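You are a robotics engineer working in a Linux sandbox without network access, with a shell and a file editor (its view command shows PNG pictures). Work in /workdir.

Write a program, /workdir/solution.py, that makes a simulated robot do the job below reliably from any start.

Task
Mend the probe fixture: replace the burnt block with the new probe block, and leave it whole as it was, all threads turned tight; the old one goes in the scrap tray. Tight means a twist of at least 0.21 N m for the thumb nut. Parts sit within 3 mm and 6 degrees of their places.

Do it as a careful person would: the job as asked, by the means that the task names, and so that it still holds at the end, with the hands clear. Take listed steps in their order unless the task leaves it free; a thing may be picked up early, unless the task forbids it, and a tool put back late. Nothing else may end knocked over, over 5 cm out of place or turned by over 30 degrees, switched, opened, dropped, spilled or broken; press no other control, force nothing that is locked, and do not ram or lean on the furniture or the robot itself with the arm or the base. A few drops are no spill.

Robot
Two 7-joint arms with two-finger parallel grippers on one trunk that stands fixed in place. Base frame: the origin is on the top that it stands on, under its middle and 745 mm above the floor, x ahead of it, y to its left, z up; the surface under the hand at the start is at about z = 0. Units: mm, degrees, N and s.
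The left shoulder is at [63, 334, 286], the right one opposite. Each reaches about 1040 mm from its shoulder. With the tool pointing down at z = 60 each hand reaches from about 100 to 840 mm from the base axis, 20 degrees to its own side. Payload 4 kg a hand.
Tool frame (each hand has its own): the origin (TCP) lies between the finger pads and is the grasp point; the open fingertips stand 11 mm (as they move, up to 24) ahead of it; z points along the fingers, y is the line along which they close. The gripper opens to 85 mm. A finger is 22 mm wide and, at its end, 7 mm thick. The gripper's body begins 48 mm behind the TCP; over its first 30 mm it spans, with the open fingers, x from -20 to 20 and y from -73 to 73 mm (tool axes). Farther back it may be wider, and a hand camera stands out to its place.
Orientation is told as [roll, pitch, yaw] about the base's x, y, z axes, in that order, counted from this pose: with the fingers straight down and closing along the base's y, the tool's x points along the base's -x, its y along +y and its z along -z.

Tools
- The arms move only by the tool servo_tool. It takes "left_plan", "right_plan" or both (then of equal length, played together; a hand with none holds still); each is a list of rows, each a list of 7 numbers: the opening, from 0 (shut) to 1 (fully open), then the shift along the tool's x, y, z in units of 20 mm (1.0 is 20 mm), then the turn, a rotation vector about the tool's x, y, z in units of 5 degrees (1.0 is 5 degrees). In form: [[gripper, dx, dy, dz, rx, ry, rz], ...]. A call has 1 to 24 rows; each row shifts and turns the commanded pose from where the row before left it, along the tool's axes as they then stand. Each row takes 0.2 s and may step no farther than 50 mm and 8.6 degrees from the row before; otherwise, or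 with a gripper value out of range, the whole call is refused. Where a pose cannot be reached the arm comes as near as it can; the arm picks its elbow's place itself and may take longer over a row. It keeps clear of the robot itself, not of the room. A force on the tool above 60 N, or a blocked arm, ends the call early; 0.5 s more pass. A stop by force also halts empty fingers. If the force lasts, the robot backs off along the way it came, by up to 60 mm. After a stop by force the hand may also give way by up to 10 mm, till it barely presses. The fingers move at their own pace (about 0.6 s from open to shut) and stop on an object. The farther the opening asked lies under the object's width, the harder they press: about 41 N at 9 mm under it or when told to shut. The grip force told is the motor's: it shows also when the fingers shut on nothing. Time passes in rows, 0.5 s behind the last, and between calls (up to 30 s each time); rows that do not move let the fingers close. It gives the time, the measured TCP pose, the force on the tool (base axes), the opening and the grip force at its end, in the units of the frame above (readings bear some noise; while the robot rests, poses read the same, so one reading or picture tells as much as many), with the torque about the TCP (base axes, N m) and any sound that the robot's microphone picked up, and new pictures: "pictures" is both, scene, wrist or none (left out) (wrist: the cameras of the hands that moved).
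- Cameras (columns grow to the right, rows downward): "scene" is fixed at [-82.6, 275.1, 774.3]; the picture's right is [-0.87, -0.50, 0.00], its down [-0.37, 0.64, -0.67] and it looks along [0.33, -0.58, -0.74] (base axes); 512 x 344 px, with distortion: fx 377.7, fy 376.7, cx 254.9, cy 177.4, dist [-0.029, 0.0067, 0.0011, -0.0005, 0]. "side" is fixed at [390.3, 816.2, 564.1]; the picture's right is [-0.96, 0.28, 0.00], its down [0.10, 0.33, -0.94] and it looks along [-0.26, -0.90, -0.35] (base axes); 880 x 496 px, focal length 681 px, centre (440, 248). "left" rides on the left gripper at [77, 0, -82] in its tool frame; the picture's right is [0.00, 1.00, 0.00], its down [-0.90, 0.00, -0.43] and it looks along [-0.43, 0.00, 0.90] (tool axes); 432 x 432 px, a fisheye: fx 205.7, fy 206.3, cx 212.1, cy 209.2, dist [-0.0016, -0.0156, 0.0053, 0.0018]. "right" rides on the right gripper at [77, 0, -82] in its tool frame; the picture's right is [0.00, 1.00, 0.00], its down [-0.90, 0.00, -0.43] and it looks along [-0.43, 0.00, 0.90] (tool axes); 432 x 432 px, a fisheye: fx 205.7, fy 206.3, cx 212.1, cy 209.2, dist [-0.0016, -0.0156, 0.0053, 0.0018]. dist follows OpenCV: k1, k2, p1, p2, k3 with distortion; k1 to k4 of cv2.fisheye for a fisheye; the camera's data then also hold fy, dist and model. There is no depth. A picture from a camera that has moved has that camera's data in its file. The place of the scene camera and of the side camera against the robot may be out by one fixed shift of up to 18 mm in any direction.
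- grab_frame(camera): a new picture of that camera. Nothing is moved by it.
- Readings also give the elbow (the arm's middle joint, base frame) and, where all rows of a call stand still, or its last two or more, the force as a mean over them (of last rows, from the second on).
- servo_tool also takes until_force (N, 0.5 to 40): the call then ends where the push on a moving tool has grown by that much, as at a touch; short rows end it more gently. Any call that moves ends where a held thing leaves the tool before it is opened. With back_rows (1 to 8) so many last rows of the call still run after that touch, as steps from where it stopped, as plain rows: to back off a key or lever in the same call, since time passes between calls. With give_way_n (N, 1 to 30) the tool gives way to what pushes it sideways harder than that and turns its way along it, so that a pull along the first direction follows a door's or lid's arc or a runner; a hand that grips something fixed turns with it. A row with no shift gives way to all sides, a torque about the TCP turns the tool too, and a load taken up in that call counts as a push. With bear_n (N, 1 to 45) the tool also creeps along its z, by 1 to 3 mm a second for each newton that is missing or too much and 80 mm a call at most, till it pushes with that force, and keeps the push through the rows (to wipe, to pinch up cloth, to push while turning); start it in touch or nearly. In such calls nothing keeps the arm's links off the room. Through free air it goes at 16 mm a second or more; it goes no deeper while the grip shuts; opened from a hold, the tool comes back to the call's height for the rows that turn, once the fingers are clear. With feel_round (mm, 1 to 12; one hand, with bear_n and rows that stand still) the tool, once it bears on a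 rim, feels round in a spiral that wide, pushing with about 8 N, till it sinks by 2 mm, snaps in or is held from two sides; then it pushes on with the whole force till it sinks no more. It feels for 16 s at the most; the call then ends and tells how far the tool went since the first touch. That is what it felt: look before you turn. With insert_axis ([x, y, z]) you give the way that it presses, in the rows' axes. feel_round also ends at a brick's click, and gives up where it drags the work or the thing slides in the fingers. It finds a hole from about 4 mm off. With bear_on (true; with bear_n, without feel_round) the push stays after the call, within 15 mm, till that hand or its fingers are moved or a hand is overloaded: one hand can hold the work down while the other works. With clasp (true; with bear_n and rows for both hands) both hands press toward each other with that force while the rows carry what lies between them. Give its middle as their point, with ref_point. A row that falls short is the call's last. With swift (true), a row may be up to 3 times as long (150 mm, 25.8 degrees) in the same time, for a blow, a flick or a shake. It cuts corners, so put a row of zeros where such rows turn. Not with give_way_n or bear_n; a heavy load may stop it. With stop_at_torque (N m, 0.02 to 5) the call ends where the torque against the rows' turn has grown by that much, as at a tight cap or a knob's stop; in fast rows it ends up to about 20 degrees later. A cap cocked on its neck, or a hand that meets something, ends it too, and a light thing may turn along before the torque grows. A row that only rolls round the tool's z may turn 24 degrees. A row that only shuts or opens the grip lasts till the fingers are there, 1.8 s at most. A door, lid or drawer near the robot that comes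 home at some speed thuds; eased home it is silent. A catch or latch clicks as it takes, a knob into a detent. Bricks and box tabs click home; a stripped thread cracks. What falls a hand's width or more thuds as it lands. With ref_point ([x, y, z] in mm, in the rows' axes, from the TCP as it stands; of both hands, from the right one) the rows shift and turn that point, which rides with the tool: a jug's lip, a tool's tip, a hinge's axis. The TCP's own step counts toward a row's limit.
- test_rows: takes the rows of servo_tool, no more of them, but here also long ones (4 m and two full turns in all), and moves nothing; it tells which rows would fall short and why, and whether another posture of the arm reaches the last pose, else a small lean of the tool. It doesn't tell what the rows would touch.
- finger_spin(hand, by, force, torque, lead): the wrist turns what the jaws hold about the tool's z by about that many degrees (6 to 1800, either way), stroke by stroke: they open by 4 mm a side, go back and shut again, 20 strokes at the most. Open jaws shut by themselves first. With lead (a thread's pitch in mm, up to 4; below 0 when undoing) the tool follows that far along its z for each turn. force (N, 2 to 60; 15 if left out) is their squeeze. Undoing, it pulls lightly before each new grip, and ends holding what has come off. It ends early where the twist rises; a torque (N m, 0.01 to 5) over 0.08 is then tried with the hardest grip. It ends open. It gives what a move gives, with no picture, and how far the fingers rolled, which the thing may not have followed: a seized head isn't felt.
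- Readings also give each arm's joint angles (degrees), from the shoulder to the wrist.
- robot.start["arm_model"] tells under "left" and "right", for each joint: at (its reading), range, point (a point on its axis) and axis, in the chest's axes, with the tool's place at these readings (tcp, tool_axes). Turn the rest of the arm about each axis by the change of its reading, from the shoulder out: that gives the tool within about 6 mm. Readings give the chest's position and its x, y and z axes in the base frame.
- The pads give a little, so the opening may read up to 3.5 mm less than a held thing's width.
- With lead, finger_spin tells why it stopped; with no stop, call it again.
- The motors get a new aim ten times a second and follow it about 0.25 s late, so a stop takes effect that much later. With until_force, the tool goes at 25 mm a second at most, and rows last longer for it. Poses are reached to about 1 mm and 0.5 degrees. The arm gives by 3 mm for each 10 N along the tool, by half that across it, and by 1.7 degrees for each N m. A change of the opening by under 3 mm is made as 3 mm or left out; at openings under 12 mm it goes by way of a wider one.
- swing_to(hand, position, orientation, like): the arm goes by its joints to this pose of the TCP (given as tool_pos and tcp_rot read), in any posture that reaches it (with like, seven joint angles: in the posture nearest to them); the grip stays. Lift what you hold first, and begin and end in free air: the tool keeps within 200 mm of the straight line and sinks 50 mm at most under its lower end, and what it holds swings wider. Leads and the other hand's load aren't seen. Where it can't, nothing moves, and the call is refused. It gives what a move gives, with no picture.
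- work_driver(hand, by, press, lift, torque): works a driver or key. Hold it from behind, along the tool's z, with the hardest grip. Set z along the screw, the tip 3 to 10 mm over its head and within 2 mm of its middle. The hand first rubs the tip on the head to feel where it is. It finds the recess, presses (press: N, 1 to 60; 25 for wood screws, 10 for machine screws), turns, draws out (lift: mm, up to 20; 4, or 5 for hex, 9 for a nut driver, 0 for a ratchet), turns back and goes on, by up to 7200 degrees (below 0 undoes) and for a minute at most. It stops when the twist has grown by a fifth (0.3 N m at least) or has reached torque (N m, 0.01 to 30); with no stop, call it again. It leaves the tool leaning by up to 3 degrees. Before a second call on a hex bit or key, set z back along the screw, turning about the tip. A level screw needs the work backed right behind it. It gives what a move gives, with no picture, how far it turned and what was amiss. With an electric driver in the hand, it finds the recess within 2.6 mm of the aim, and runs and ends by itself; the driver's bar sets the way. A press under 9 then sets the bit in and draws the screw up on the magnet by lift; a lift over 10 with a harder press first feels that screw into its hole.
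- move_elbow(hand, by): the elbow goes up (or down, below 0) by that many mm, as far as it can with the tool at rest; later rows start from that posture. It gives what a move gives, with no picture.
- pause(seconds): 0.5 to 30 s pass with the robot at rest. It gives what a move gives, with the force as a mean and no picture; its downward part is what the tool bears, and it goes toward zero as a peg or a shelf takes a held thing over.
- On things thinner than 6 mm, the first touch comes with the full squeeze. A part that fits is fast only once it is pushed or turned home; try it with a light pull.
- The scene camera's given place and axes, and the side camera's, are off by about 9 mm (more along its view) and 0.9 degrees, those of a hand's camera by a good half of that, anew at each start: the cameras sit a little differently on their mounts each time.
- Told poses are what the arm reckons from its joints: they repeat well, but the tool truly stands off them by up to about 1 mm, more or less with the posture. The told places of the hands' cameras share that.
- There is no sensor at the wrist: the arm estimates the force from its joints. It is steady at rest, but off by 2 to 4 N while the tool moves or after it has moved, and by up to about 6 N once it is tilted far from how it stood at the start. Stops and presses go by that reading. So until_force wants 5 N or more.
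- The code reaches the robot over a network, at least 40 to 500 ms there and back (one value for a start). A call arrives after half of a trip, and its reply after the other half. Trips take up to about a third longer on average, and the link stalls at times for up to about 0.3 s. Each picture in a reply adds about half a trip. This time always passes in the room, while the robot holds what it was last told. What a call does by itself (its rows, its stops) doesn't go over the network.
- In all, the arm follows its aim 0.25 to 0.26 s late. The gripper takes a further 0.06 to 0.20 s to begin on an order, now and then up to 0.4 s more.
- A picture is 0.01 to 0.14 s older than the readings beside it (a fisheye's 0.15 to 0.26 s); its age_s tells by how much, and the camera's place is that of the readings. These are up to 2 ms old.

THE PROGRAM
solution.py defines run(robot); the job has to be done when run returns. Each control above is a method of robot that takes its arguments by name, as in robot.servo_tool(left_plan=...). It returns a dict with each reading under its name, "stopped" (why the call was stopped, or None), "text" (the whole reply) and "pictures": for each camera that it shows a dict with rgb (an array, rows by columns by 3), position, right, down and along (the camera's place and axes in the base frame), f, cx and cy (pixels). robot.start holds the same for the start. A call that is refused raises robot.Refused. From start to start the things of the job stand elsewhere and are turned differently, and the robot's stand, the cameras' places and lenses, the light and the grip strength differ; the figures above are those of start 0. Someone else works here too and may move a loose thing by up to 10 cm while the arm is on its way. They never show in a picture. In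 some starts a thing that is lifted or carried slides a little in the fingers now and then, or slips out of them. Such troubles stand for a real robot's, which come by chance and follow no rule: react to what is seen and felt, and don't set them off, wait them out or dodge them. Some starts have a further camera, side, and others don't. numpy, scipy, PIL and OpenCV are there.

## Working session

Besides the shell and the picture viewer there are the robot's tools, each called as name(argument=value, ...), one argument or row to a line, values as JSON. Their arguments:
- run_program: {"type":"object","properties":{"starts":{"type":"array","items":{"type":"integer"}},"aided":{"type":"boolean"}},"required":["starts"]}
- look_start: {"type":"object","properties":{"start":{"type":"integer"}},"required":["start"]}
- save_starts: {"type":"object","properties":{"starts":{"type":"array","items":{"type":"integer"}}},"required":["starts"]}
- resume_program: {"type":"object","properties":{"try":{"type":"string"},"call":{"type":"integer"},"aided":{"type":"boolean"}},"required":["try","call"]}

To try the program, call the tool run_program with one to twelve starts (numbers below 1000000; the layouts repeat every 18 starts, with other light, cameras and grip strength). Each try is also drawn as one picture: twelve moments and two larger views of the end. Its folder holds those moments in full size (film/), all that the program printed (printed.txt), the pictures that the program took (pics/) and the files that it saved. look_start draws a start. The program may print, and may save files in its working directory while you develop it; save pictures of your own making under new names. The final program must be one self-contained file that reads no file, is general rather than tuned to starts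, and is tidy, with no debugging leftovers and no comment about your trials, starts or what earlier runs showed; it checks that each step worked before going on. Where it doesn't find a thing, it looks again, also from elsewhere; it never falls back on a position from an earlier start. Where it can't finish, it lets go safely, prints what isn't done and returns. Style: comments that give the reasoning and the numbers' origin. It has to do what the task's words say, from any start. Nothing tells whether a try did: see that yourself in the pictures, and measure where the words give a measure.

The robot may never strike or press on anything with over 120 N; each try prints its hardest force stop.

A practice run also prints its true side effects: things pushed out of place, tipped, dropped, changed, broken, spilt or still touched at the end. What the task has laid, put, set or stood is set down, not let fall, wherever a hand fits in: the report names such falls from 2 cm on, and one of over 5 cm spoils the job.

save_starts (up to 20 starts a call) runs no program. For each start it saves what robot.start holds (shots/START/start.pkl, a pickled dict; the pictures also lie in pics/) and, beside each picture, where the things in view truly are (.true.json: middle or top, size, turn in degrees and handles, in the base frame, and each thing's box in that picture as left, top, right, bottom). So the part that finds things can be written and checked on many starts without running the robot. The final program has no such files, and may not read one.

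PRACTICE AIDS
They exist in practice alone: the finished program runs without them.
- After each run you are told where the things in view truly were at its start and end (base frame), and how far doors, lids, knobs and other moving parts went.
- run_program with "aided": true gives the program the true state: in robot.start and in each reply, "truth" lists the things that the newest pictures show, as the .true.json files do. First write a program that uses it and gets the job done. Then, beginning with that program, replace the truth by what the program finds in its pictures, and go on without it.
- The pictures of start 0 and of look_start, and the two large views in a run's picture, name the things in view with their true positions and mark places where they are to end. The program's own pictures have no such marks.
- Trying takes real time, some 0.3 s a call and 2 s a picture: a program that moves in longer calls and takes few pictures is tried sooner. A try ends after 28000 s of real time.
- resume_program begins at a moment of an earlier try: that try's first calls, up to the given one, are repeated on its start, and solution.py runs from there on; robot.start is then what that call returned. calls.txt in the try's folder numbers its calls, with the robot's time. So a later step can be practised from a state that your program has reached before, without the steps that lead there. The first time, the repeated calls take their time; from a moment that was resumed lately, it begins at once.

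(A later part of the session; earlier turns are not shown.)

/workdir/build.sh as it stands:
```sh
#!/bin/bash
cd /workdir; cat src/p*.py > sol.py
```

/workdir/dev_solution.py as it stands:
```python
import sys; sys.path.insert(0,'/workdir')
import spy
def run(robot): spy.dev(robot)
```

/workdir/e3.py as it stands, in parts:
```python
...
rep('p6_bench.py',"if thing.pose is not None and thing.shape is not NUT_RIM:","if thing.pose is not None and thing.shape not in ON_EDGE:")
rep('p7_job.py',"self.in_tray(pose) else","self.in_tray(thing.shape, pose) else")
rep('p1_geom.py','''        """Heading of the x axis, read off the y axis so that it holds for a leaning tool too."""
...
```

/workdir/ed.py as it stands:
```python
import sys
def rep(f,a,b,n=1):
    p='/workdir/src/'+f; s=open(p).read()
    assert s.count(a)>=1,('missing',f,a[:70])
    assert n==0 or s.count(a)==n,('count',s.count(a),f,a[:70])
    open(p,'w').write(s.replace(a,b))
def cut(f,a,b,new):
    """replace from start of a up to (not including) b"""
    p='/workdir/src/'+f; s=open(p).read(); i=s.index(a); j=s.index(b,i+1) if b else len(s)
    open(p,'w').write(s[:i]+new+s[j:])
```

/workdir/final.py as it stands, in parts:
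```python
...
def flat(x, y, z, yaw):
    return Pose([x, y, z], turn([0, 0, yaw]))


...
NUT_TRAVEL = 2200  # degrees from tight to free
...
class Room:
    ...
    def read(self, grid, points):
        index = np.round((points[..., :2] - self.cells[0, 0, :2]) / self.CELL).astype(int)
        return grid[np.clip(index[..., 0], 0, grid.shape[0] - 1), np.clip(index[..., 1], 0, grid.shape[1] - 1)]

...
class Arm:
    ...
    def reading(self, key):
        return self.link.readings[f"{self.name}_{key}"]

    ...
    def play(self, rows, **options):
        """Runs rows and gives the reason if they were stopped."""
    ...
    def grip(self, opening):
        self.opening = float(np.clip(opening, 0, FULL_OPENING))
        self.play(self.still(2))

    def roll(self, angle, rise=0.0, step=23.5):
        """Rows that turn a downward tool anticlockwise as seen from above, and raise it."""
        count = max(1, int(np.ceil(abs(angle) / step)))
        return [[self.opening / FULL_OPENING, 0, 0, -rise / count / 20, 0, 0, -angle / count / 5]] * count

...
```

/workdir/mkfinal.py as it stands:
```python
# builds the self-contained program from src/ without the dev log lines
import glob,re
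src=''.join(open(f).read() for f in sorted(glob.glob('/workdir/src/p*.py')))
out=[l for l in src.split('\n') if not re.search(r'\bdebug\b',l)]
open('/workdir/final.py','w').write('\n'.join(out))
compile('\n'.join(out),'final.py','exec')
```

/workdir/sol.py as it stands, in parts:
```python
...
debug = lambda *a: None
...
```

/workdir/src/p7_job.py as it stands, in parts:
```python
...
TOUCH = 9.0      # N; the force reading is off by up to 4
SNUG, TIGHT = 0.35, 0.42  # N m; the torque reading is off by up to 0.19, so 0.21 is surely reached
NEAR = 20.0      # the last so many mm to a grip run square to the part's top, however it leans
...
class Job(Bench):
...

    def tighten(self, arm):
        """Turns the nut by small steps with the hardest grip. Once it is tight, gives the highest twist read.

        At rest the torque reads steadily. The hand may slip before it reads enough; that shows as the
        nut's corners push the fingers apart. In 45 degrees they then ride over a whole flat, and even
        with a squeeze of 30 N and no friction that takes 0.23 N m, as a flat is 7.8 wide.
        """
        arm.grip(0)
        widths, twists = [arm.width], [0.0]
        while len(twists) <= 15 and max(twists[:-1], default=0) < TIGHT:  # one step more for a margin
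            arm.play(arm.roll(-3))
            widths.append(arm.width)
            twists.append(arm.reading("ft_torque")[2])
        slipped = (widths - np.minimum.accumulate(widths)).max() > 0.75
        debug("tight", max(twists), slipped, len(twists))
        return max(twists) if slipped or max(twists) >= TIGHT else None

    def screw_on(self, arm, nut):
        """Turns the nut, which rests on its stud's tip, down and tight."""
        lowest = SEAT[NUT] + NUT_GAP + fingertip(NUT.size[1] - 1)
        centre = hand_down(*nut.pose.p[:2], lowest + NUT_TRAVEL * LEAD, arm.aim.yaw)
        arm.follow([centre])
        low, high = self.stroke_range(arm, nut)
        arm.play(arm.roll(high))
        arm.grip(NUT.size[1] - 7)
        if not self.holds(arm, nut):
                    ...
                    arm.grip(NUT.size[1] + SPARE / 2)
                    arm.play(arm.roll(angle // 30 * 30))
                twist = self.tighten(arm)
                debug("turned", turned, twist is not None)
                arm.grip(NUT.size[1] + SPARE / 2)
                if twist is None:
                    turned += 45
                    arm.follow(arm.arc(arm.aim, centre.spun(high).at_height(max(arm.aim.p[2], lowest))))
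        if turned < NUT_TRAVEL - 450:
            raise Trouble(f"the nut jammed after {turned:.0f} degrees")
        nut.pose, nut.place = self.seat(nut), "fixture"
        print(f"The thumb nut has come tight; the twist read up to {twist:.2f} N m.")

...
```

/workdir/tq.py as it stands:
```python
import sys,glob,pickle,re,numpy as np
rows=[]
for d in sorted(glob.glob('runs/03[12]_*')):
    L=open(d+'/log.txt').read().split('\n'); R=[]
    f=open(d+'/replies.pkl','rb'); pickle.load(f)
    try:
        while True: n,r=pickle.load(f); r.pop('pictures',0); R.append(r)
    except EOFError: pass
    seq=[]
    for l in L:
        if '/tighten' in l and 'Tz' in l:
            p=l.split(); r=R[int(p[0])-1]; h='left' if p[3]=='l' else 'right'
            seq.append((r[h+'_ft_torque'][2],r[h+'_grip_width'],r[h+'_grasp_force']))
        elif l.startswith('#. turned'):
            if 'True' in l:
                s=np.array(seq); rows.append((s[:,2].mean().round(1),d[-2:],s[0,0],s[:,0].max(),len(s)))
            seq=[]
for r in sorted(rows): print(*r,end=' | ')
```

```bash
cd /workdir; cat >> /tmp/tq.py <<'E'
print('FALSE')
for s in S:
    if s[2]=='False' and len(s[5]): print('F',s[0][-4:],round(s[1]),'%+.2f'%s[3],' '.join('%d'%round(100*(t-s[3])) for t in s[5][:,0]), 'w+%.1f'%(s[5][:,1]-np.minimum.accumulate(s[5][:,1])).max())
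E
python /tmp/tq.py 031 032 040 041 | grep ^F | cut -c1-120
```

```text
FALSE
F rt20 1215 -0.12 4 4 18 5 26 10 -4 12 5 10 16 29 29 2 4 w+0.0
F rt21 1005 +0.03 0 3 -6 -13 -21 -6 4 -10 -22 -13 -4 6 -7 -11 -2 w+0.0
F rt23 270 -0.22 5 1 0 8 26 20 24 4 9 24 18 28 11 8 9 w+0.0
F rt23 2229 -0.16 51 45 38 26 18 28 3 10 19 42 38 51 38 24 24 w+0.7
F rt23 360 -0.33 37 27 14 18 27 36 26 33 22 24 23 18 22 16 31 w+0.0
F rt23 2200 -0.12 1 13 -12 15 33 47 34 27 24 26 10 15 17 -5 24 w+0.7
F rt26 905 -0.04 23 21 13 14 11 7 5 0 5 2 2 -2 -4 1 1 w+0.0
F rt28 1584 +0.00 5 10 1 -1 -3 -2 -1 -5 6 13 21 8 12 18 25 w+0.0
F rt28 1260 -0.02 36 24 19 9 -7 8 1 -5 -10 -5 17 8 16 12 21 w+0.0
F rt29 242 -0.04 21 16 4 22 6 11 13 25 24 29 30 31 26 33 1 w+0.0
F rt36 263 -0.18 28 25 26 16 17 22 27 9 21 10 13 27 19 34 19 w+0.0
F rt47 590 -0.16 21 27 26 34 24 20 12 6 15 12 11 25 23 10 23 w+0.0
F rt47 99 +0.00 -18 -15 -3 -7 -13 -1 -10 -11 -4 2 14 6 -10 11 -1 w+0.0
F rt47 1189 +0.01 -7 -21 -11 -12 17 19 0 -3 -1 1 4 6 7 0 -4 w+0.0
F rt51 1088 -0.08 7 19 15 14 10 18 10 16 14 18 6 5 20 14 8 w+0.0
F rt51 1543 -0.04 5 6 15 15 1 5 3 -6 -18 0 8 -6 4 22 22 w+0.0
F rt52 1783 +0.03 16 -10 7 16 0 7 8 6 8 9 4 14 -12 11 9 w+0.0
F 1025 1744 -0.09 3 5 11 5 -2 -9 -6 -2 -2 13 13 13 10 6 3 w+0.0
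F 1039 1565 -0.16 8 -6 7 -1 7 6 1 6 1 4 17 1 -2 -2 -5 w+0.0
F 1039 1626 -0.16 -4 -3 -2 -10 -8 7 7 -8 1 0 14 20 7 14 -9 w+0.0
F 1039 2113 -0.16 -21 2 7 2 0 3 6 4 2 12 3 -3 0 12 3 w+0.0
F 1039 592 -0.23 12 15 38 23 15 9 11 13 14 18 4 4 9 21 26 w+0.0
F 1039 2271 -0.17 55 47 30 14 16 5 5 28 37 41 50 32 44 15 17 w+0.7
```

```bash
cd /workdir; grep -h "^#. turned .* True" runs/0[2-4]*/log.txt | awk '{print int($3)}' | sort -n | awk '{a[NR]=$1} END{print NR, a[1],a[2],a[3],a[4],a[5],"...",a[int(NR/2)],"...",a[NR-2],a[NR-1],a[NR]}'; PYTHONPATH=. python - <<'E'
from ed import *
cut('p7_job.py','    def tighten(self, arm):','    def screw_on(self, arm, nut):','''    def tighten(self, arm):
        """Turns the nut by small steps with the hardest grip. Once it is tight, gives the highest twist read.

        One reading may stray, so two have to be high enough. The hand may slip before that, which
        shows as the nut's corners push the fingers apart. Even with a squeeze of 30 N and no friction
        that takes 0.23 N m, as a flat is 7.8 wide. Within 45 degrees the fingers pass over a whole flat.
        """
        arm.grip(0)
        widths, twists = [arm.width], []
        for _ in range(15):
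            arm.play(arm.roll(-3))
            widths.append(arm.width)
            twists.append(arm.reading("ft_torque")[2])
            slipped = arm.width - min(widths) > 0.55  # the opening reads in steps of up to 0.5
            if slipped or sum(twist >= TIGHT for twist in twists) >= 2:
                debug("tight", max(twists), slipped, len(twists))
                return max(twists)
        return None

''')
rep('p7_job.py','if turned < NUT_TRAVEL - 450:','if turned < NUT_TRAVEL - 150:  # that leaves it over half a millimetre above the plate')
rep('p7_job.py','# N m; the torque reading is off by up to 0.19, so 0.21 is surely reached','# N m; the torque reading is seldom off by 0.2, so 0.21 is then reached')
E
./build.sh; python mkfinal.py; awk 'length>120' final.py
```

```text
108 2019 2104 2183 2187 2189 ... 2228 ... 2520 2520 2520
```

```bash
cd /workdir; grep -H "^#. turned \(20\|210\|25\).* True" runs/0[2-4]*/log.txt; for r in $(grep -l "^#. turned \(20\|210\).* True" runs/0[2-4]*/log.txt); do grep -B32 "^#. turned \(20\|210\).* True" $r | grep -v "^#. \(depth\|grip\)" | sed 's/put_home.screw_on.//; s/.stop_at_torque.: 0.35//' | awk '/tighten/ {printf "%s/%s ", $(NF-2),$NF; next} {print}' | cut -c1-170 | tail -12; done
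```

```text
runs/024_start9/log.txt:#. turned 2520.0 True
runs/031_start28/log.txt:#. turned 2019.6751211448611 True
runs/031_start29/log.txt:#. turned 2104.1712913704387 True
runs/032_start50/log.txt:#. turned 2520.0 True
runs/032_start53/log.txt:#. turned 2520.0 True
runs/032_start68/log.txt:#. turned 2520.0 True
0.22/29.1 0.17/29.1 0.07/29.1 -0.09/29.1 0.06/29.1 -0.01/29.1 -0.07/29.1 -0.12/29.1 -0.07/29.1 0.15/29.1 0.06/29.1 0.14/29.1 0.1/29.1 0.19/29.1 #. turned 1260.03694970741
366 840.0 grip l 2  [177.6, -203.0, 77.2] [-0.2, 0.0, 147.2] F [-2.4, -0.1, 0.8] Tz 0.16 w 40.6  
367 842.3 follow l 7  [178.2, -204.3, 78.1] [0.0, -0.1, -167.9] F [-1.4, -0.3, 1.1] Tz -0.05 w 40.6  
368 849.5 stroke l 18 {} [177.1, -203.9, 78.5] [0.1, 0.0, -167.7] F [-1.7, 0.8, 1.5] Tz -0.12 w 40.6  
369 858.0 stroke l 18 {} [178.0, -203.7, 79.2] [0.1, 0.0, -167.9] F [-1.1, 1.0, 1.5] Tz 0.27 w 40.6  
370 864.5 stroke l 18 {} [177.8, -204.0, 78.4] [0.0, 0.0, -167.8] F [-3.2, 0.3, 1.6] Tz -0.11 w 41.3  
371 870.1 stroke l 18 {} [178.5, -203.8, 78.7] [-0.2, -0.3, 17.3] F [0.7, -0.5, 0.9] Tz 0.02 w 41.3 STOP stopped in row 10 (left hand): the torque grew by the amount aske
372 871.3 grip l 2  [177.8, -203.2, 78.1] [-0.1, -0.2, 17.2] F [0.6, -0.5, 0.8] Tz 0.01 w 41.3  
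373 874.1 l 7  [177.4, -203.6, 78.4] [0.2, 0.2, 167.3] F [-1.9, 0.8, 0.7] Tz -0.04 w 41.3  
0.11/28.8 0.22/28.8 0.19/28.8 0.15/28.8 0.33/29.1 0.34/29.1 0.45/29.1 0.47/29.4 #. tight 0.47 0.5999999999999979
#. turned 2019.6751211448611 True
399 799.9 stroke r 18 {} [177.5, 195.8, 79.1] [0.1, -0.2, -12.0] F [0.8, -0.8, 0.6] Tz 0.03 w 41.6  
400 806.4 stroke r 18 {} [177.8, 196.4, 77.8] [0.1, 0.1, -12.2] F [1.2, -0.5, -0.7] Tz 0.06 w 41.6  
401 812.8 stroke r 18 {} [177.8, 196.1, 78.8] [0.1, 0.1, -11.7] F [-1.8, -1.1, -1.0] Tz 0.09 w 41.6  
402 819.6 stroke r 18 {} [178.0, 196.0, 78.5] [-0.2, -0.1, -11.8] F [0.6, -0.6, -0.1] Tz 0.08 w 41.6  
403 825.9 stroke r 18 {} [177.8, 196.0, 78.1] [0.1, 0.0, -12.0] F [0.5, 0.6, 0.4] Tz 0.07 w 41.6  
404 832.4 stroke r 18 {} [177.9, 196.5, 78.2] [0.0, 0.1, -11.9] F [1.1, -0.5, 0.1] Tz 0.19 w 41.6  
405 838.7 stroke r 18 {} [177.8, 195.9, 78.3] [0.0, 0.1, -11.9] F [-0.3, -0.5, 0.0] Tz 0.06 w 40.9  
406 840.2 stroke r 18 {} [177.5, 196.4, 77.4] [0.1, -0.5, -29.5] F [2.2, -0.3, -0.1] Tz 0.03 w 30.1 STOP stopped in row 3 (right hand): the torque grew by the amount aske
407 841.5 grip r 2  [177.0, 196.7, 77.5] [-0.3, 0.2, -29.5] F [1.3, 0.2, -0.4] Tz 0.01 w 41.2  
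408 842.3 r 1  [177.0, 196.7, 77.5] [-0.3, 0.2, -29.4] F [1.0, 0.0, -0.3] Tz 0.02 w 41.2  
0.16/30.1 0.55/30.1 0.5/30.1 #. tight 0.5 0.0
#. turned 2104.1712913704387 True
```

```bash
cd /workdir; PYTHONPATH=. python - <<'E'
from ed import *
rep('p7_job.py','if turned < NUT_TRAVEL - 150:  # that leaves it over half a millimetre above the plate','if turned < NUT_TRAVEL - 300:  # that leaves it over a millimetre above the plate')
E
./build.sh; python mkfinal.py; awk 'length>120' final.py; cp dev_solution.py solution.py
```

```text
(no output)
```

run_program(
  starts=[1046,1047,1048,1049,1050,1051,1052,1053,1054,1055,1056,1057],
)

```text
start 1046: the program ran to its end; ended at 594 s after 255 calls; force stops 0; side effects: none; picture: runs/042_start1046/film.png
truly, at the start (base frame, mm): probe block middle [154.0, 152.0, 15.0], turned -4.0 degrees; guide plate middle [177.0, -165.0, 45.0], turned -90.0 degrees; thumb nut middle [177.0, -103.0, 58.0], turned -90.0 degrees; thumb nut middle [177.0, -227.0, 58.0], turned -90.0 degrees; burnt block middle [177.0, -165.0, 39.0], turned -90.0 degrees; scrap tray top [226.0, -447.0, 4.0], turned -59.0 degrees; leaflet middle [470.0, -125.0, 133.0], turned -94.0 degrees; small pin carton middle [537.0, -665.0, 50.0], turned -89.0 degrees; scrap tray middle [226.0, -447.0, 20.0], turned -59.0 degrees; small probe carton middle [547.0, 255.0, 50.0], turned -86.0 degrees
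truly, at the end (base frame, mm): probe block middle [177.0, -164.0, 39.0], turned -90.0 degrees; guide plate middle [177.0, -166.0, 45.0], turned -90.0 degrees; thumb nut middle [177.0, -103.0, 58.0], turned -163.0 degrees; thumb nut middle [177.0, -227.0, 58.0], turned -132.0 degrees; burnt block middle [226.0, -448.0, 19.0], turned -59.0 degrees; scrap tray top [226.0, -447.0, 4.0], turned -59.0 degrees; small probe carton middle [547.0, 255.0, 50.0], turned -86.0 degrees
[255] The fixture is mended.
sim 593.7 real 354 injected 0

start 1047: the program ran to its end; ended at 828 s after 327 calls; force stops 0; side effects: none; picture: runs/042_start1047/film.png
truly, at the start (base frame, mm): probe block middle [94.0, -112.0, 15.0], turned 10.0 degrees; guide plate middle [177.0, -265.0, 45.0], turned -90.0 degrees; thumb nut middle [177.0, -203.0, 58.0], turned -90.0 degrees; thumb nut middle [177.0, -327.0, 58.0], turned -90.0 degrees; burnt block middle [177.0, -265.0, 39.0], turned -90.0 degrees; scrap tray top [117.0, -540.0, 4.0], turned -69.0 degrees; leaflet middle [404.0, -191.0, 133.0], turned -109.0 degrees; small probe carton middle [547.0, 155.0, 50.0], turned -86.0 degrees; small pin carton middle [537.0, -765.0, 50.0], turned -89.0 degrees
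truly, at the end (base frame, mm): probe block middle [177.0, -266.0, 39.0], turned 90.0 degrees; guide plate middle [177.0, -266.0, 45.0], turned -90.0 degrees; thumb nut middle [177.0, -203.0, 58.0], turned -176.0 degrees; thumb nut middle [177.0, -327.0, 58.0], turned -170.0 degrees; burnt block middle [117.0, -539.0, 19.0], turned 111.0 degrees; scrap tray top [117.0, -540.0, 4.0], turned -69.0 degrees; long red sleeve middle [165.0, 329.0, 20.0], turned -90.0 degrees; long red sleeve middle [129.0, 329.0, 20.0], turned -90.0 degrees; long red sleeve middle [129.0, 361.0, 20.0], turned -90.0 degrees; leaflet middle [386.0, 565.0, 133.0], turned -90.0 degrees; small probe carton middle [547.0, 155.0, 50.0], turned -86.0 degrees
[327] The fixture is mended.
sim 827.9 real 466 injected 0

start 1048: the program ran to its end; ended at 657 s after 260 calls; force stops 0; side effects: none; picture: runs/042_start1048/film.png
truly, at the start (base frame, mm): probe block middle [250.0, 361.0, 15.0], turned -3.0 degrees; guide plate middle [177.0, 135.0, 45.0], turned -90.0 degrees; thumb nut middle [177.0, 197.0, 58.0], turned -90.0 degrees; thumb nut middle [177.0, 73.0, 58.0], turned -90.0 degrees; burnt block middle [177.0, 135.0, 39.0], turned -90.0 degrees; scrap tray top [118.0, -132.0, 4.0], turned -93.0 degrees; leaflet middle [467.0, 78.0, 133.0], turned -102.0 degrees; small probe carton middle [547.0, 555.0, 50.0], turned -86.0 degrees; scrap tray middle [118.0, -132.0, 20.0], turned -93.0 degrees
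truly, at the end (base frame, mm): probe block middle [177.0, 135.0, 39.0], turned 90.0 degrees; guide plate middle [177.0, 135.0, 45.0], turned -90.0 degrees; thumb nut middle [177.0, 197.0, 58.0], turned 164.0 degrees; thumb nut middle [177.0, 73.0, 58.0], turned -180.0 degrees; burnt block middle [118.0, -132.0, 19.0], turned -93.0 degrees; scrap tray top [118.0, -132.0, 4.0], turned -93.0 degrees; leaflet middle [467.0, 78.0, 133.0], turned -102.0 degrees; scrap tray middle [118.0, -132.0, 20.0], turned -93.0 degrees
[260] The fixture is mended.
sim 656.8 real 391 injected 0

start 1049: the program ran to its end; ended at 779 s after 341 calls; force stops 0; side effects: none; picture: runs/042_start1049/film.png
truly, at the start (base frame, mm): probe block middle [161.0, -26.0, 15.0], turned -169.0 degrees; guide plate middle [177.0, -265.0, 45.0], turned -90.0 degrees; thumb nut middle [177.0, -203.0, 58.0], turned -90.0 degrees; thumb nut middle [177.0, -327.0, 58.0], turned -90.0 degrees; burnt block middle [177.0, -265.0, 39.0], turned -90.0 degrees; scrap tray top [162.0, -571.0, 4.0], turned -89.0 degrees; leaflet middle [366.0, -341.0, 133.0], turned -85.0 degrees; small probe carton middle [547.0, 155.0, 50.0], turned -86.0 degrees; small pin carton middle [537.0, -765.0, 50.0], turned -89.0 degrees; scrap tray middle [162.0, -571.0, 20.0], turned -89.0 degrees
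truly, at the end (base frame, mm): probe block middle [177.0, -265.0, 39.0], turned 90.0 degrees; guide plate middle [178.0, -265.0, 45.0], turned -90.0 degrees; thumb nut middle [177.0, -203.0, 58.0], turned -162.0 degrees; thumb nut middle [177.0, -327.0, 58.0], turned -169.0 degrees; burnt block middle [163.0, -571.0, 19.0], turned 91.0 degrees; scrap tray top [162.0, -571.0, 4.0], turned -89.0 degrees; leaflet middle [385.0, 565.0, 133.0], turned -90.0 degrees; small probe carton middle [547.0, 155.0, 50.0], turned -86.0 degrees
[341] The fixture is mended.
sim 779.3 real 455 injected 0

start 1050: the program ran to its end; ended at 784 s after 319 calls; force stops 0; side effects: none; picture: runs/042_start1050/film.png
truly, at the start (base frame, mm): probe block middle [195.0, -42.0, 15.0], turned 168.0 degrees; guide plate middle [177.0, -265.0, 45.0], turned -90.0 degrees; thumb nut middle [177.0, -203.0, 58.0], turned -90.0 degrees; thumb nut middle [177.0, -327.0, 58.0], turned -90.0 degrees; burnt block middle [177.0, -265.0, 39.0], turned -90.0 degrees; scrap tray top [123.0, -571.0, 4.0], turned -89.0 degrees; small pin carton middle [537.0, -765.0, 50.0], turned -89.0 degrees; leaflet middle [458.0, -246.0, 133.0], turned -88.0 degrees; small probe carton middle [547.0, 155.0, 50.0], turned -86.0 degrees
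truly, at the end (base frame, mm): probe block middle [177.0, -266.0, 39.0], turned 90.0 degrees; guide plate middle [177.0, -266.0, 45.0], turned -90.0 degrees; thumb nut middle [177.0, -203.0, 58.0], turned -144.0 degrees; thumb nut middle [177.0, -327.0, 58.0], turned -150.0 degrees; burnt block middle [123.0, -572.0, 19.0], turned -90.0 degrees; scrap tray top [123.0, -571.0, 4.0], turned -89.0 degrees; long red sleeve middle [165.0, 329.0, 20.0], turned -90.0 degrees; long red sleeve middle [165.0, 361.0, 20.0], turned -90.0 degrees; long red sleeve middle [129.0, 329.0, 20.0], turned -90.0 degrees; long red sleeve middle [129.0, 361.0, 20.0], turned -90.0 degrees; leaflet middle [386.0, 565.0, 133.0], turned -90.0 degrees; small probe carton middle [547.0, 155.0, 50.0], turned -86.0 degrees
[319] The fixture is mended.
sim 783.6 real 433 injected 0

start 1051: the program ran to its end; ended at 716 s after 324 calls; force stops 0; side effects: none; picture: runs/042_start1051/film.png
truly, at the start (base frame, mm): probe block middle [61.0, -188.0, 15.0], turned 51.0 degrees; guide plate middle [177.0, -265.0, 45.0], turned -90.0 degrees; thumb nut middle [177.0, -203.0, 58.0], turned -90.0 degrees; thumb nut middle [177.0, -327.0, 58.0], turned -90.0 degrees; burnt block middle [177.0, -265.0, 39.0], turned -90.0 degrees; scrap tray top [152.0, -532.0, 4.0], turned -67.0 degrees; leaflet middle [386.0, -303.0, 133.0], turned -94.0 degrees; small probe carton middle [547.0, 155.0, 50.0], turned -86.0 degrees; scrap tray middle [152.0, -532.0, 20.0], turned -67.0 degrees; small pin carton middle [537.0, -765.0, 50.0], turned -89.0 degrees
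truly, at the end (base frame, mm): probe block middle [177.0, -266.0, 39.0], turned 90.0 degrees; guide plate middle [177.0, -265.0, 45.0], turned -90.0 degrees; thumb nut middle [177.0, -203.0, 58.0], turned -133.0 degrees; thumb nut middle [177.0, -327.0, 58.0], turned 166.0 degrees; burnt block middle [150.0, -530.0, 19.0], turned 113.0 degrees; scrap tray top [152.0, -532.0, 4.0], turned -67.0 degrees; leaflet middle [385.0, 565.0, 133.0], turned -90.0 degrees; small probe carton middle [547.0, 155.0, 50.0], turned -86.0 degrees
[165] The burnt block is not where it was last seen.
[324] The fixture is mended.
sim 716.2 real 417 injected 0

start 1052: the program ran to its end; ended at 637 s after 302 calls; force stops 0; side effects: none; picture: runs/042_start1052/film.png
truly, at the start (base frame, mm): probe block middle [46.0, 114.0, 15.0], turned -166.0 degrees; guide plate middle [177.0, -65.0, 45.0], turned -90.0 degrees; thumb nut middle [177.0, -3.0, 58.0], turned -90.0 degrees; thumb nut middle [177.0, -127.0, 58.0], turned -90.0 degrees; burnt block middle [177.0, -65.0, 39.0], turned -90.0 degrees; scrap tray top [197.0, -371.0, 4.0], turned -95.0 degrees; small pin carton middle [537.0, -565.0, 50.0], turned -89.0 degrees; leaflet middle [372.0, 11.0, 133.0], turned -73.0 degrees; scrap tray middle [197.0, -371.0, 20.0], turned -95.0 degrees
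truly, at the end (base frame, mm): probe block middle [177.0, -65.0, 39.0], turned -90.0 degrees; guide plate middle [177.0, -66.0, 45.0], turned -90.0 degrees; thumb nut middle [177.0, -3.0, 58.0], turned 140.0 degrees; thumb nut middle [177.0, -127.0, 58.0], turned 176.0 degrees; burnt block middle [198.0, -372.0, 19.0], turned -95.0 degrees; scrap tray top [197.0, -371.0, 4.0], turned -95.0 degrees; small probe carton middle [547.0, 355.0, 50.0], turned -86.0 degrees; leaflet middle [372.0, 11.0, 133.0], turned -73.0 degrees; long red sleeve middle [165.0, 529.0, 20.0], turned -90.0 degrees; long red sleeve middle [129.0, 529.0, 20.0], turned -90.0 degrees
[241] The thumb nut is not where it was last seen.
[302] The fixture is mended.
sim 636.5 real 378 injected 0

start 1053: the program ran to its end; ended at 644 s after 276 calls; force stops 0; side effects: none; picture: runs/042_start1053/film.png
truly, at the start (base frame, mm): probe block middle [73.0, 166.0, 15.0], turned 47.0 degrees; guide plate middle [127.0, -15.0, 45.0], turned -90.0 degrees; thumb nut middle [127.0, 47.0, 58.0], turned -90.0 degrees; thumb nut middle [127.0, -77.0, 58.0], turned -90.0 degrees; burnt block middle [127.0, -15.0, 39.0], turned -90.0 degrees; scrap tray top [212.0, -315.0, 4.0], turned -103.0 degrees; leaflet middle [346.0, 55.0, 133.0], turned -103.0 degrees; small pin carton middle [487.0, -515.0, 50.0], turned -89.0 degrees; scrap tray middle [212.0, -315.0, 20.0], turned -103.0 degrees
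truly, at the end (base frame, mm): probe block middle [127.0, -15.0, 39.0], turned 90.0 degrees; guide plate middle [127.0, -15.0, 45.0], turned -90.0 degrees; thumb nut middle [127.0, 47.0, 58.0], turned -138.0 degrees; thumb nut middle [127.0, -77.0, 58.0], turned -179.0 degrees; burnt block middle [212.0, -315.0, 19.0], turned -103.0 degrees; scrap tray top [212.0, -315.0, 4.0], turned -103.0 degrees; leaflet middle [346.0, 55.0, 133.0], turned -103.0 degrees; small probe carton middle [497.0, 405.0, 50.0], turned -86.0 degrees
[276] The fixture is mended.
sim 643.7 real 370 injected 0

start 1054: the program ran to its end; ended at 724 s after 328 calls; force stops 0; side effects: none; picture: runs/042_start1054/film.png
truly, at the start (base frame, mm): probe block middle [154.0, -67.0, 15.0], turned 30.0 degrees; guide plate middle [177.0, -265.0, 45.0], turned -90.0 degrees; thumb nut middle [177.0, -203.0, 58.0], turned -90.0 degrees; thumb nut middle [177.0, -327.0, 58.0], turned -90.0 degrees; burnt block middle [177.0, -265.0, 39.0], turned -90.0 degrees; scrap tray top [151.0, -542.0, 4.0], turned -122.0 degrees; leaflet middle [426.0, -347.0, 133.0], turned -107.0 degrees; small probe carton middle [547.0, 155.0, 50.0], turned -86.0 degrees; scrap tray middle [151.0, -542.0, 20.0], turned -122.0 degrees; small pin carton middle [537.0, -765.0, 50.0], turned -89.0 degrees
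truly, at the end (base frame, mm): probe block middle [177.0, -265.0, 39.0], turned 90.0 degrees; guide plate middle [177.0, -266.0, 45.0], turned -90.0 degrees; thumb nut middle [177.0, -203.0, 58.0], turned 176.0 degrees; thumb nut middle [177.0, -327.0, 58.0], turned -165.0 degrees; burnt block middle [152.0, -543.0, 19.0], turned 58.0 degrees; scrap tray top [151.0, -542.0, 4.0], turned -122.0 degrees; leaflet middle [385.0, 565.0, 133.0], turned -90.0 degrees; small probe carton middle [547.0, 155.0, 50.0], turned -86.0 degrees
[328] The fixture is mended.
sim 723.6 real 423 injected 0

start 1055: the program ran to its end; ended at 653 s after 265 calls; force stops 0; side effects: none; picture: runs/042_start1055/film.png
truly, at the start (base frame, mm): probe block middle [289.0, 281.0, 15.0], turned -77.0 degrees; guide plate middle [177.0, 135.0, 45.0], turned -90.0 degrees; thumb nut middle [177.0, 197.0, 58.0], turned -90.0 degrees; thumb nut middle [177.0, 73.0, 58.0], turned -90.0 degrees; burnt block middle [177.0, 135.0, 39.0], turned -90.0 degrees; scrap tray top [212.0, -124.0, 4.0], turned -54.0 degrees; small probe carton middle [547.0, 555.0, 50.0], turned -86.0 degrees; leaflet middle [460.0, 163.0, 133.0], turned -85.0 degrees; scrap tray middle [212.0, -124.0, 20.0], turned -54.0 degrees
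truly, at the end (base frame, mm): probe block middle [177.0, 135.0, 39.0], turned -89.0 degrees; guide plate middle [177.0, 135.0, 45.0], turned -90.0 degrees; thumb nut middle [177.0, 197.0, 58.0], turned -139.0 degrees; thumb nut middle [177.0, 73.0, 58.0], turned -168.0 degrees; burnt block middle [212.0, -123.0, 19.0], turned -54.0 degrees; scrap tray top [212.0, -124.0, 4.0], turned -54.0 degrees; scrap tray middle [212.0, -124.0, 20.0], turned -54.0 degrees; leaflet middle [460.0, 163.0, 133.0], turned -85.0 degrees
[265] The fixture is mended.
sim 652.8 real 363 injected 0

start 1056: the program ran to its end; ended at 768 s after 371 calls; force stops 0; side effects: none; picture: runs/042_start1056/film.png
truly, at the start (base frame, mm): probe block middle [181.0, -94.0, 15.0], turned -47.0 degrees; guide plate middle [177.0, -265.0, 45.0], turned -90.0 degrees; thumb nut middle [177.0, -203.0, 58.0], turned -90.0 degrees; thumb nut middle [177.0, -327.0, 58.0], turned -90.0 degrees; burnt block middle [177.0, -265.0, 39.0], turned -90.0 degrees; scrap tray top [154.0, -584.0, 4.0], turned -105.0 degrees; leaflet middle [468.0, -223.0, 133.0], turned -108.0 degrees; scrap tray middle [154.0, -584.0, 20.0], turned -105.0 degrees; small pin carton middle [537.0, -765.0, 50.0], turned -89.0 degrees; small probe carton middle [547.0, 155.0, 50.0], turned -86.0 degrees
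truly, at the end (base frame, mm): probe block middle [177.0, -265.0, 39.0], turned -90.0 degrees; guide plate middle [177.0, -266.0, 45.0], turned -90.0 degrees; thumb nut middle [177.0, -203.0, 58.0], turned -167.0 degrees; thumb nut middle [177.0, -327.0, 58.0], turned -161.0 degrees; burnt block middle [153.0, -586.0, 19.0], turned -105.0 degrees; scrap tray top [154.0, -584.0, 4.0], turned -105.0 degrees; leaflet middle [385.0, 565.0, 133.0], turned -90.0 degrees; small probe carton middle [547.0, 155.0, 50.0], turned -86.0 degrees
[202] The guide plate is not where it was last seen.
[371] The fixture is mended.
sim 768.1 real 455 injected 0

start 1057: the program ran to its end; ended at 820 s after 371 calls; force stops 0; side effects: none; picture: runs/042_start1057/film.png
truly, at the start (base frame, mm): probe block middle [107.0, 60.0, 15.0], turned -96.0 degrees; guide plate middle [177.0, -265.0, 45.0], turned -90.0 degrees; thumb nut middle [177.0, -203.0, 58.0], turned -90.0 degrees; thumb nut middle [177.0, -327.0, 58.0], turned -90.0 degrees; burnt block middle [177.0, -265.0, 39.0], turned -90.0 degrees; scrap tray top [105.0, -561.0, 4.0], turned -105.0 degrees; leaflet middle [464.0, -203.0, 133.0], turned -92.0 degrees; small probe carton middle [547.0, 155.0, 50.0], turned -86.0 degrees; small pin carton middle [537.0, -765.0, 50.0], turned -89.0 degrees
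truly, at the end (base frame, mm): probe block middle [177.0, -265.0, 39.0], turned -90.0 degrees; guide plate middle [176.0, -265.0, 45.0], turned -90.0 degrees; thumb nut middle [177.0, -203.0, 58.0], turned -167.0 degrees; thumb nut middle [177.0, -327.0, 58.0], turned -164.0 degrees; burnt block middle [105.0, -561.0, 19.0], turned -105.0 degrees; scrap tray top [105.0, -561.0, 4.0], turned -105.0 degrees; leaflet middle [385.0, 565.0, 133.0], turned -90.0 degrees; small probe carton middle [547.0, 155.0, 50.0], turned -86.0 degrees
[171] The scrap tray is not where it was last seen.
[193] probe block: stopped in row 3 (right hand): the held thing left the tool; the commanded pose is now the measur
[371] The fixture is mended.
sim 819.7 real 449 injected 0
```

```bash
cd /workdir; ls; grep -h "^#. tight\|^#. turned" runs/042_*/log.txt | head -80; cat build.sh; cat mkfinal.py
```

```text
__pycache__
boxeval.py
build.sh
cl.sh
crop.py
data.py
dev_solution.py
devlib.py
drawmap.py
e1.py
e2.py
e3.py
e4.py
ed.py
elb.py
elbstat.py
ev.sh
exp1.py
exp2.py
exp3.py
exp4.py
falls.py
final.py
final_039.py
flipmap.py
flipstat.py
gnut.py
gstat.py
jl.py
kin.py
lg.sh
locstat.py
mkfinal.py
mock.py
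mont.py
nutdata.py
nuteval.py
nutset.py
nutshow.py
pics
qstat.py
replay.py
runs
same.py
shots
show.py
sm.sh
sol.py
solution.py
spy.py
src
src_bak_025
src_bak_032
src_bak_034
src_bak_038
start0
states.py
swiv.py
t1.py
t10.py
t11.py
t12.py
t13.py
t2.py
t3.py
t4.py
t5.py
t6.py
t7.py
t8.py
t9.py
tabl.py
tbox.py
tf.sh
tfit.py
tmount.py
tn.py
tnut.py
tq.py
tv.py
unused.py
#. tight 0.54 False 2
#. turned 2201.0734478438126 True
#. tight 0.68 False 2
#. turned 2201.5913401417365 True
#. tight 0.39 True 2
#. turned 2355.7492114214074 True
#. tight 0.59 False 2
#. turned 2210.4003503339495 True
#. tight 0.44 True 10
#. turned 2196.398096876612 True
#. tight 0.43 True 3
#. turned 2212.7822156749794 True
#. tight 0.56 False 2
#. turned 2233.6010472002095 True
#. turned 1711.4899875747028 False
#. tight 0.32 True 4
#. turned 2210.4791024737033 True
#. tight 0.62 False 2
#. turned 2218.7 True
#. tight 0.58 True 3
#. turned 2213.567052099663 True
#. tight 0.54 True 2
#. turned 2229.6006981394985 True
#. tight 0.52 False 4
#. turned 2193.1592095746973 True
#. tight 0.62 False 9
#. turned 2199.8099506215813 True
#. tight 0.54 False 5
#. turned 2189.1167904672843 True
#. tight 0.57 False 3
#. turned 2208.816974514499 True
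#. tight 0.58 True 4
#. turned 2201.826871397993 True
#. tight 0.46 True 12
#. turned 2200.6388022018364 True
#. tight 0.51 True 4
#. turned 2251.3236056813735 True
#. tight 0.42 True 4
#. turned 2233.4347307526405 True
#. tight 0.42 True 4
#. turned 2212.670815228605 True
#. turned 1207.99700409315 False
#. tight 0.4 True 8
#. turned 2200.2938336564766 True
#. tight 0.52 True 13
#. turned 2202.3467878949573 True
#. turned 985.7933159023178 False
#. tight 0.5 True 2
#. turned 2239.987679001655 True
#. tight 0.48 True 3
#. turned 2230.51935371713 True
#!/bin/bash
cd /workdir; cat src/p*.py > sol.py
# builds the self-contained program from src/ without the dev log lines
import glob,re
src=''.join(open(f).read() for f in sorted(glob.glob('/workdir/src/p*.py')))
out=[l for l in src.split('\n') if not re.search(r'\bdebug\b',l)]
open('/workdir/final.py','w').write('\n'.join(out))
compile('\n'.join(out),'final.py','exec')
```

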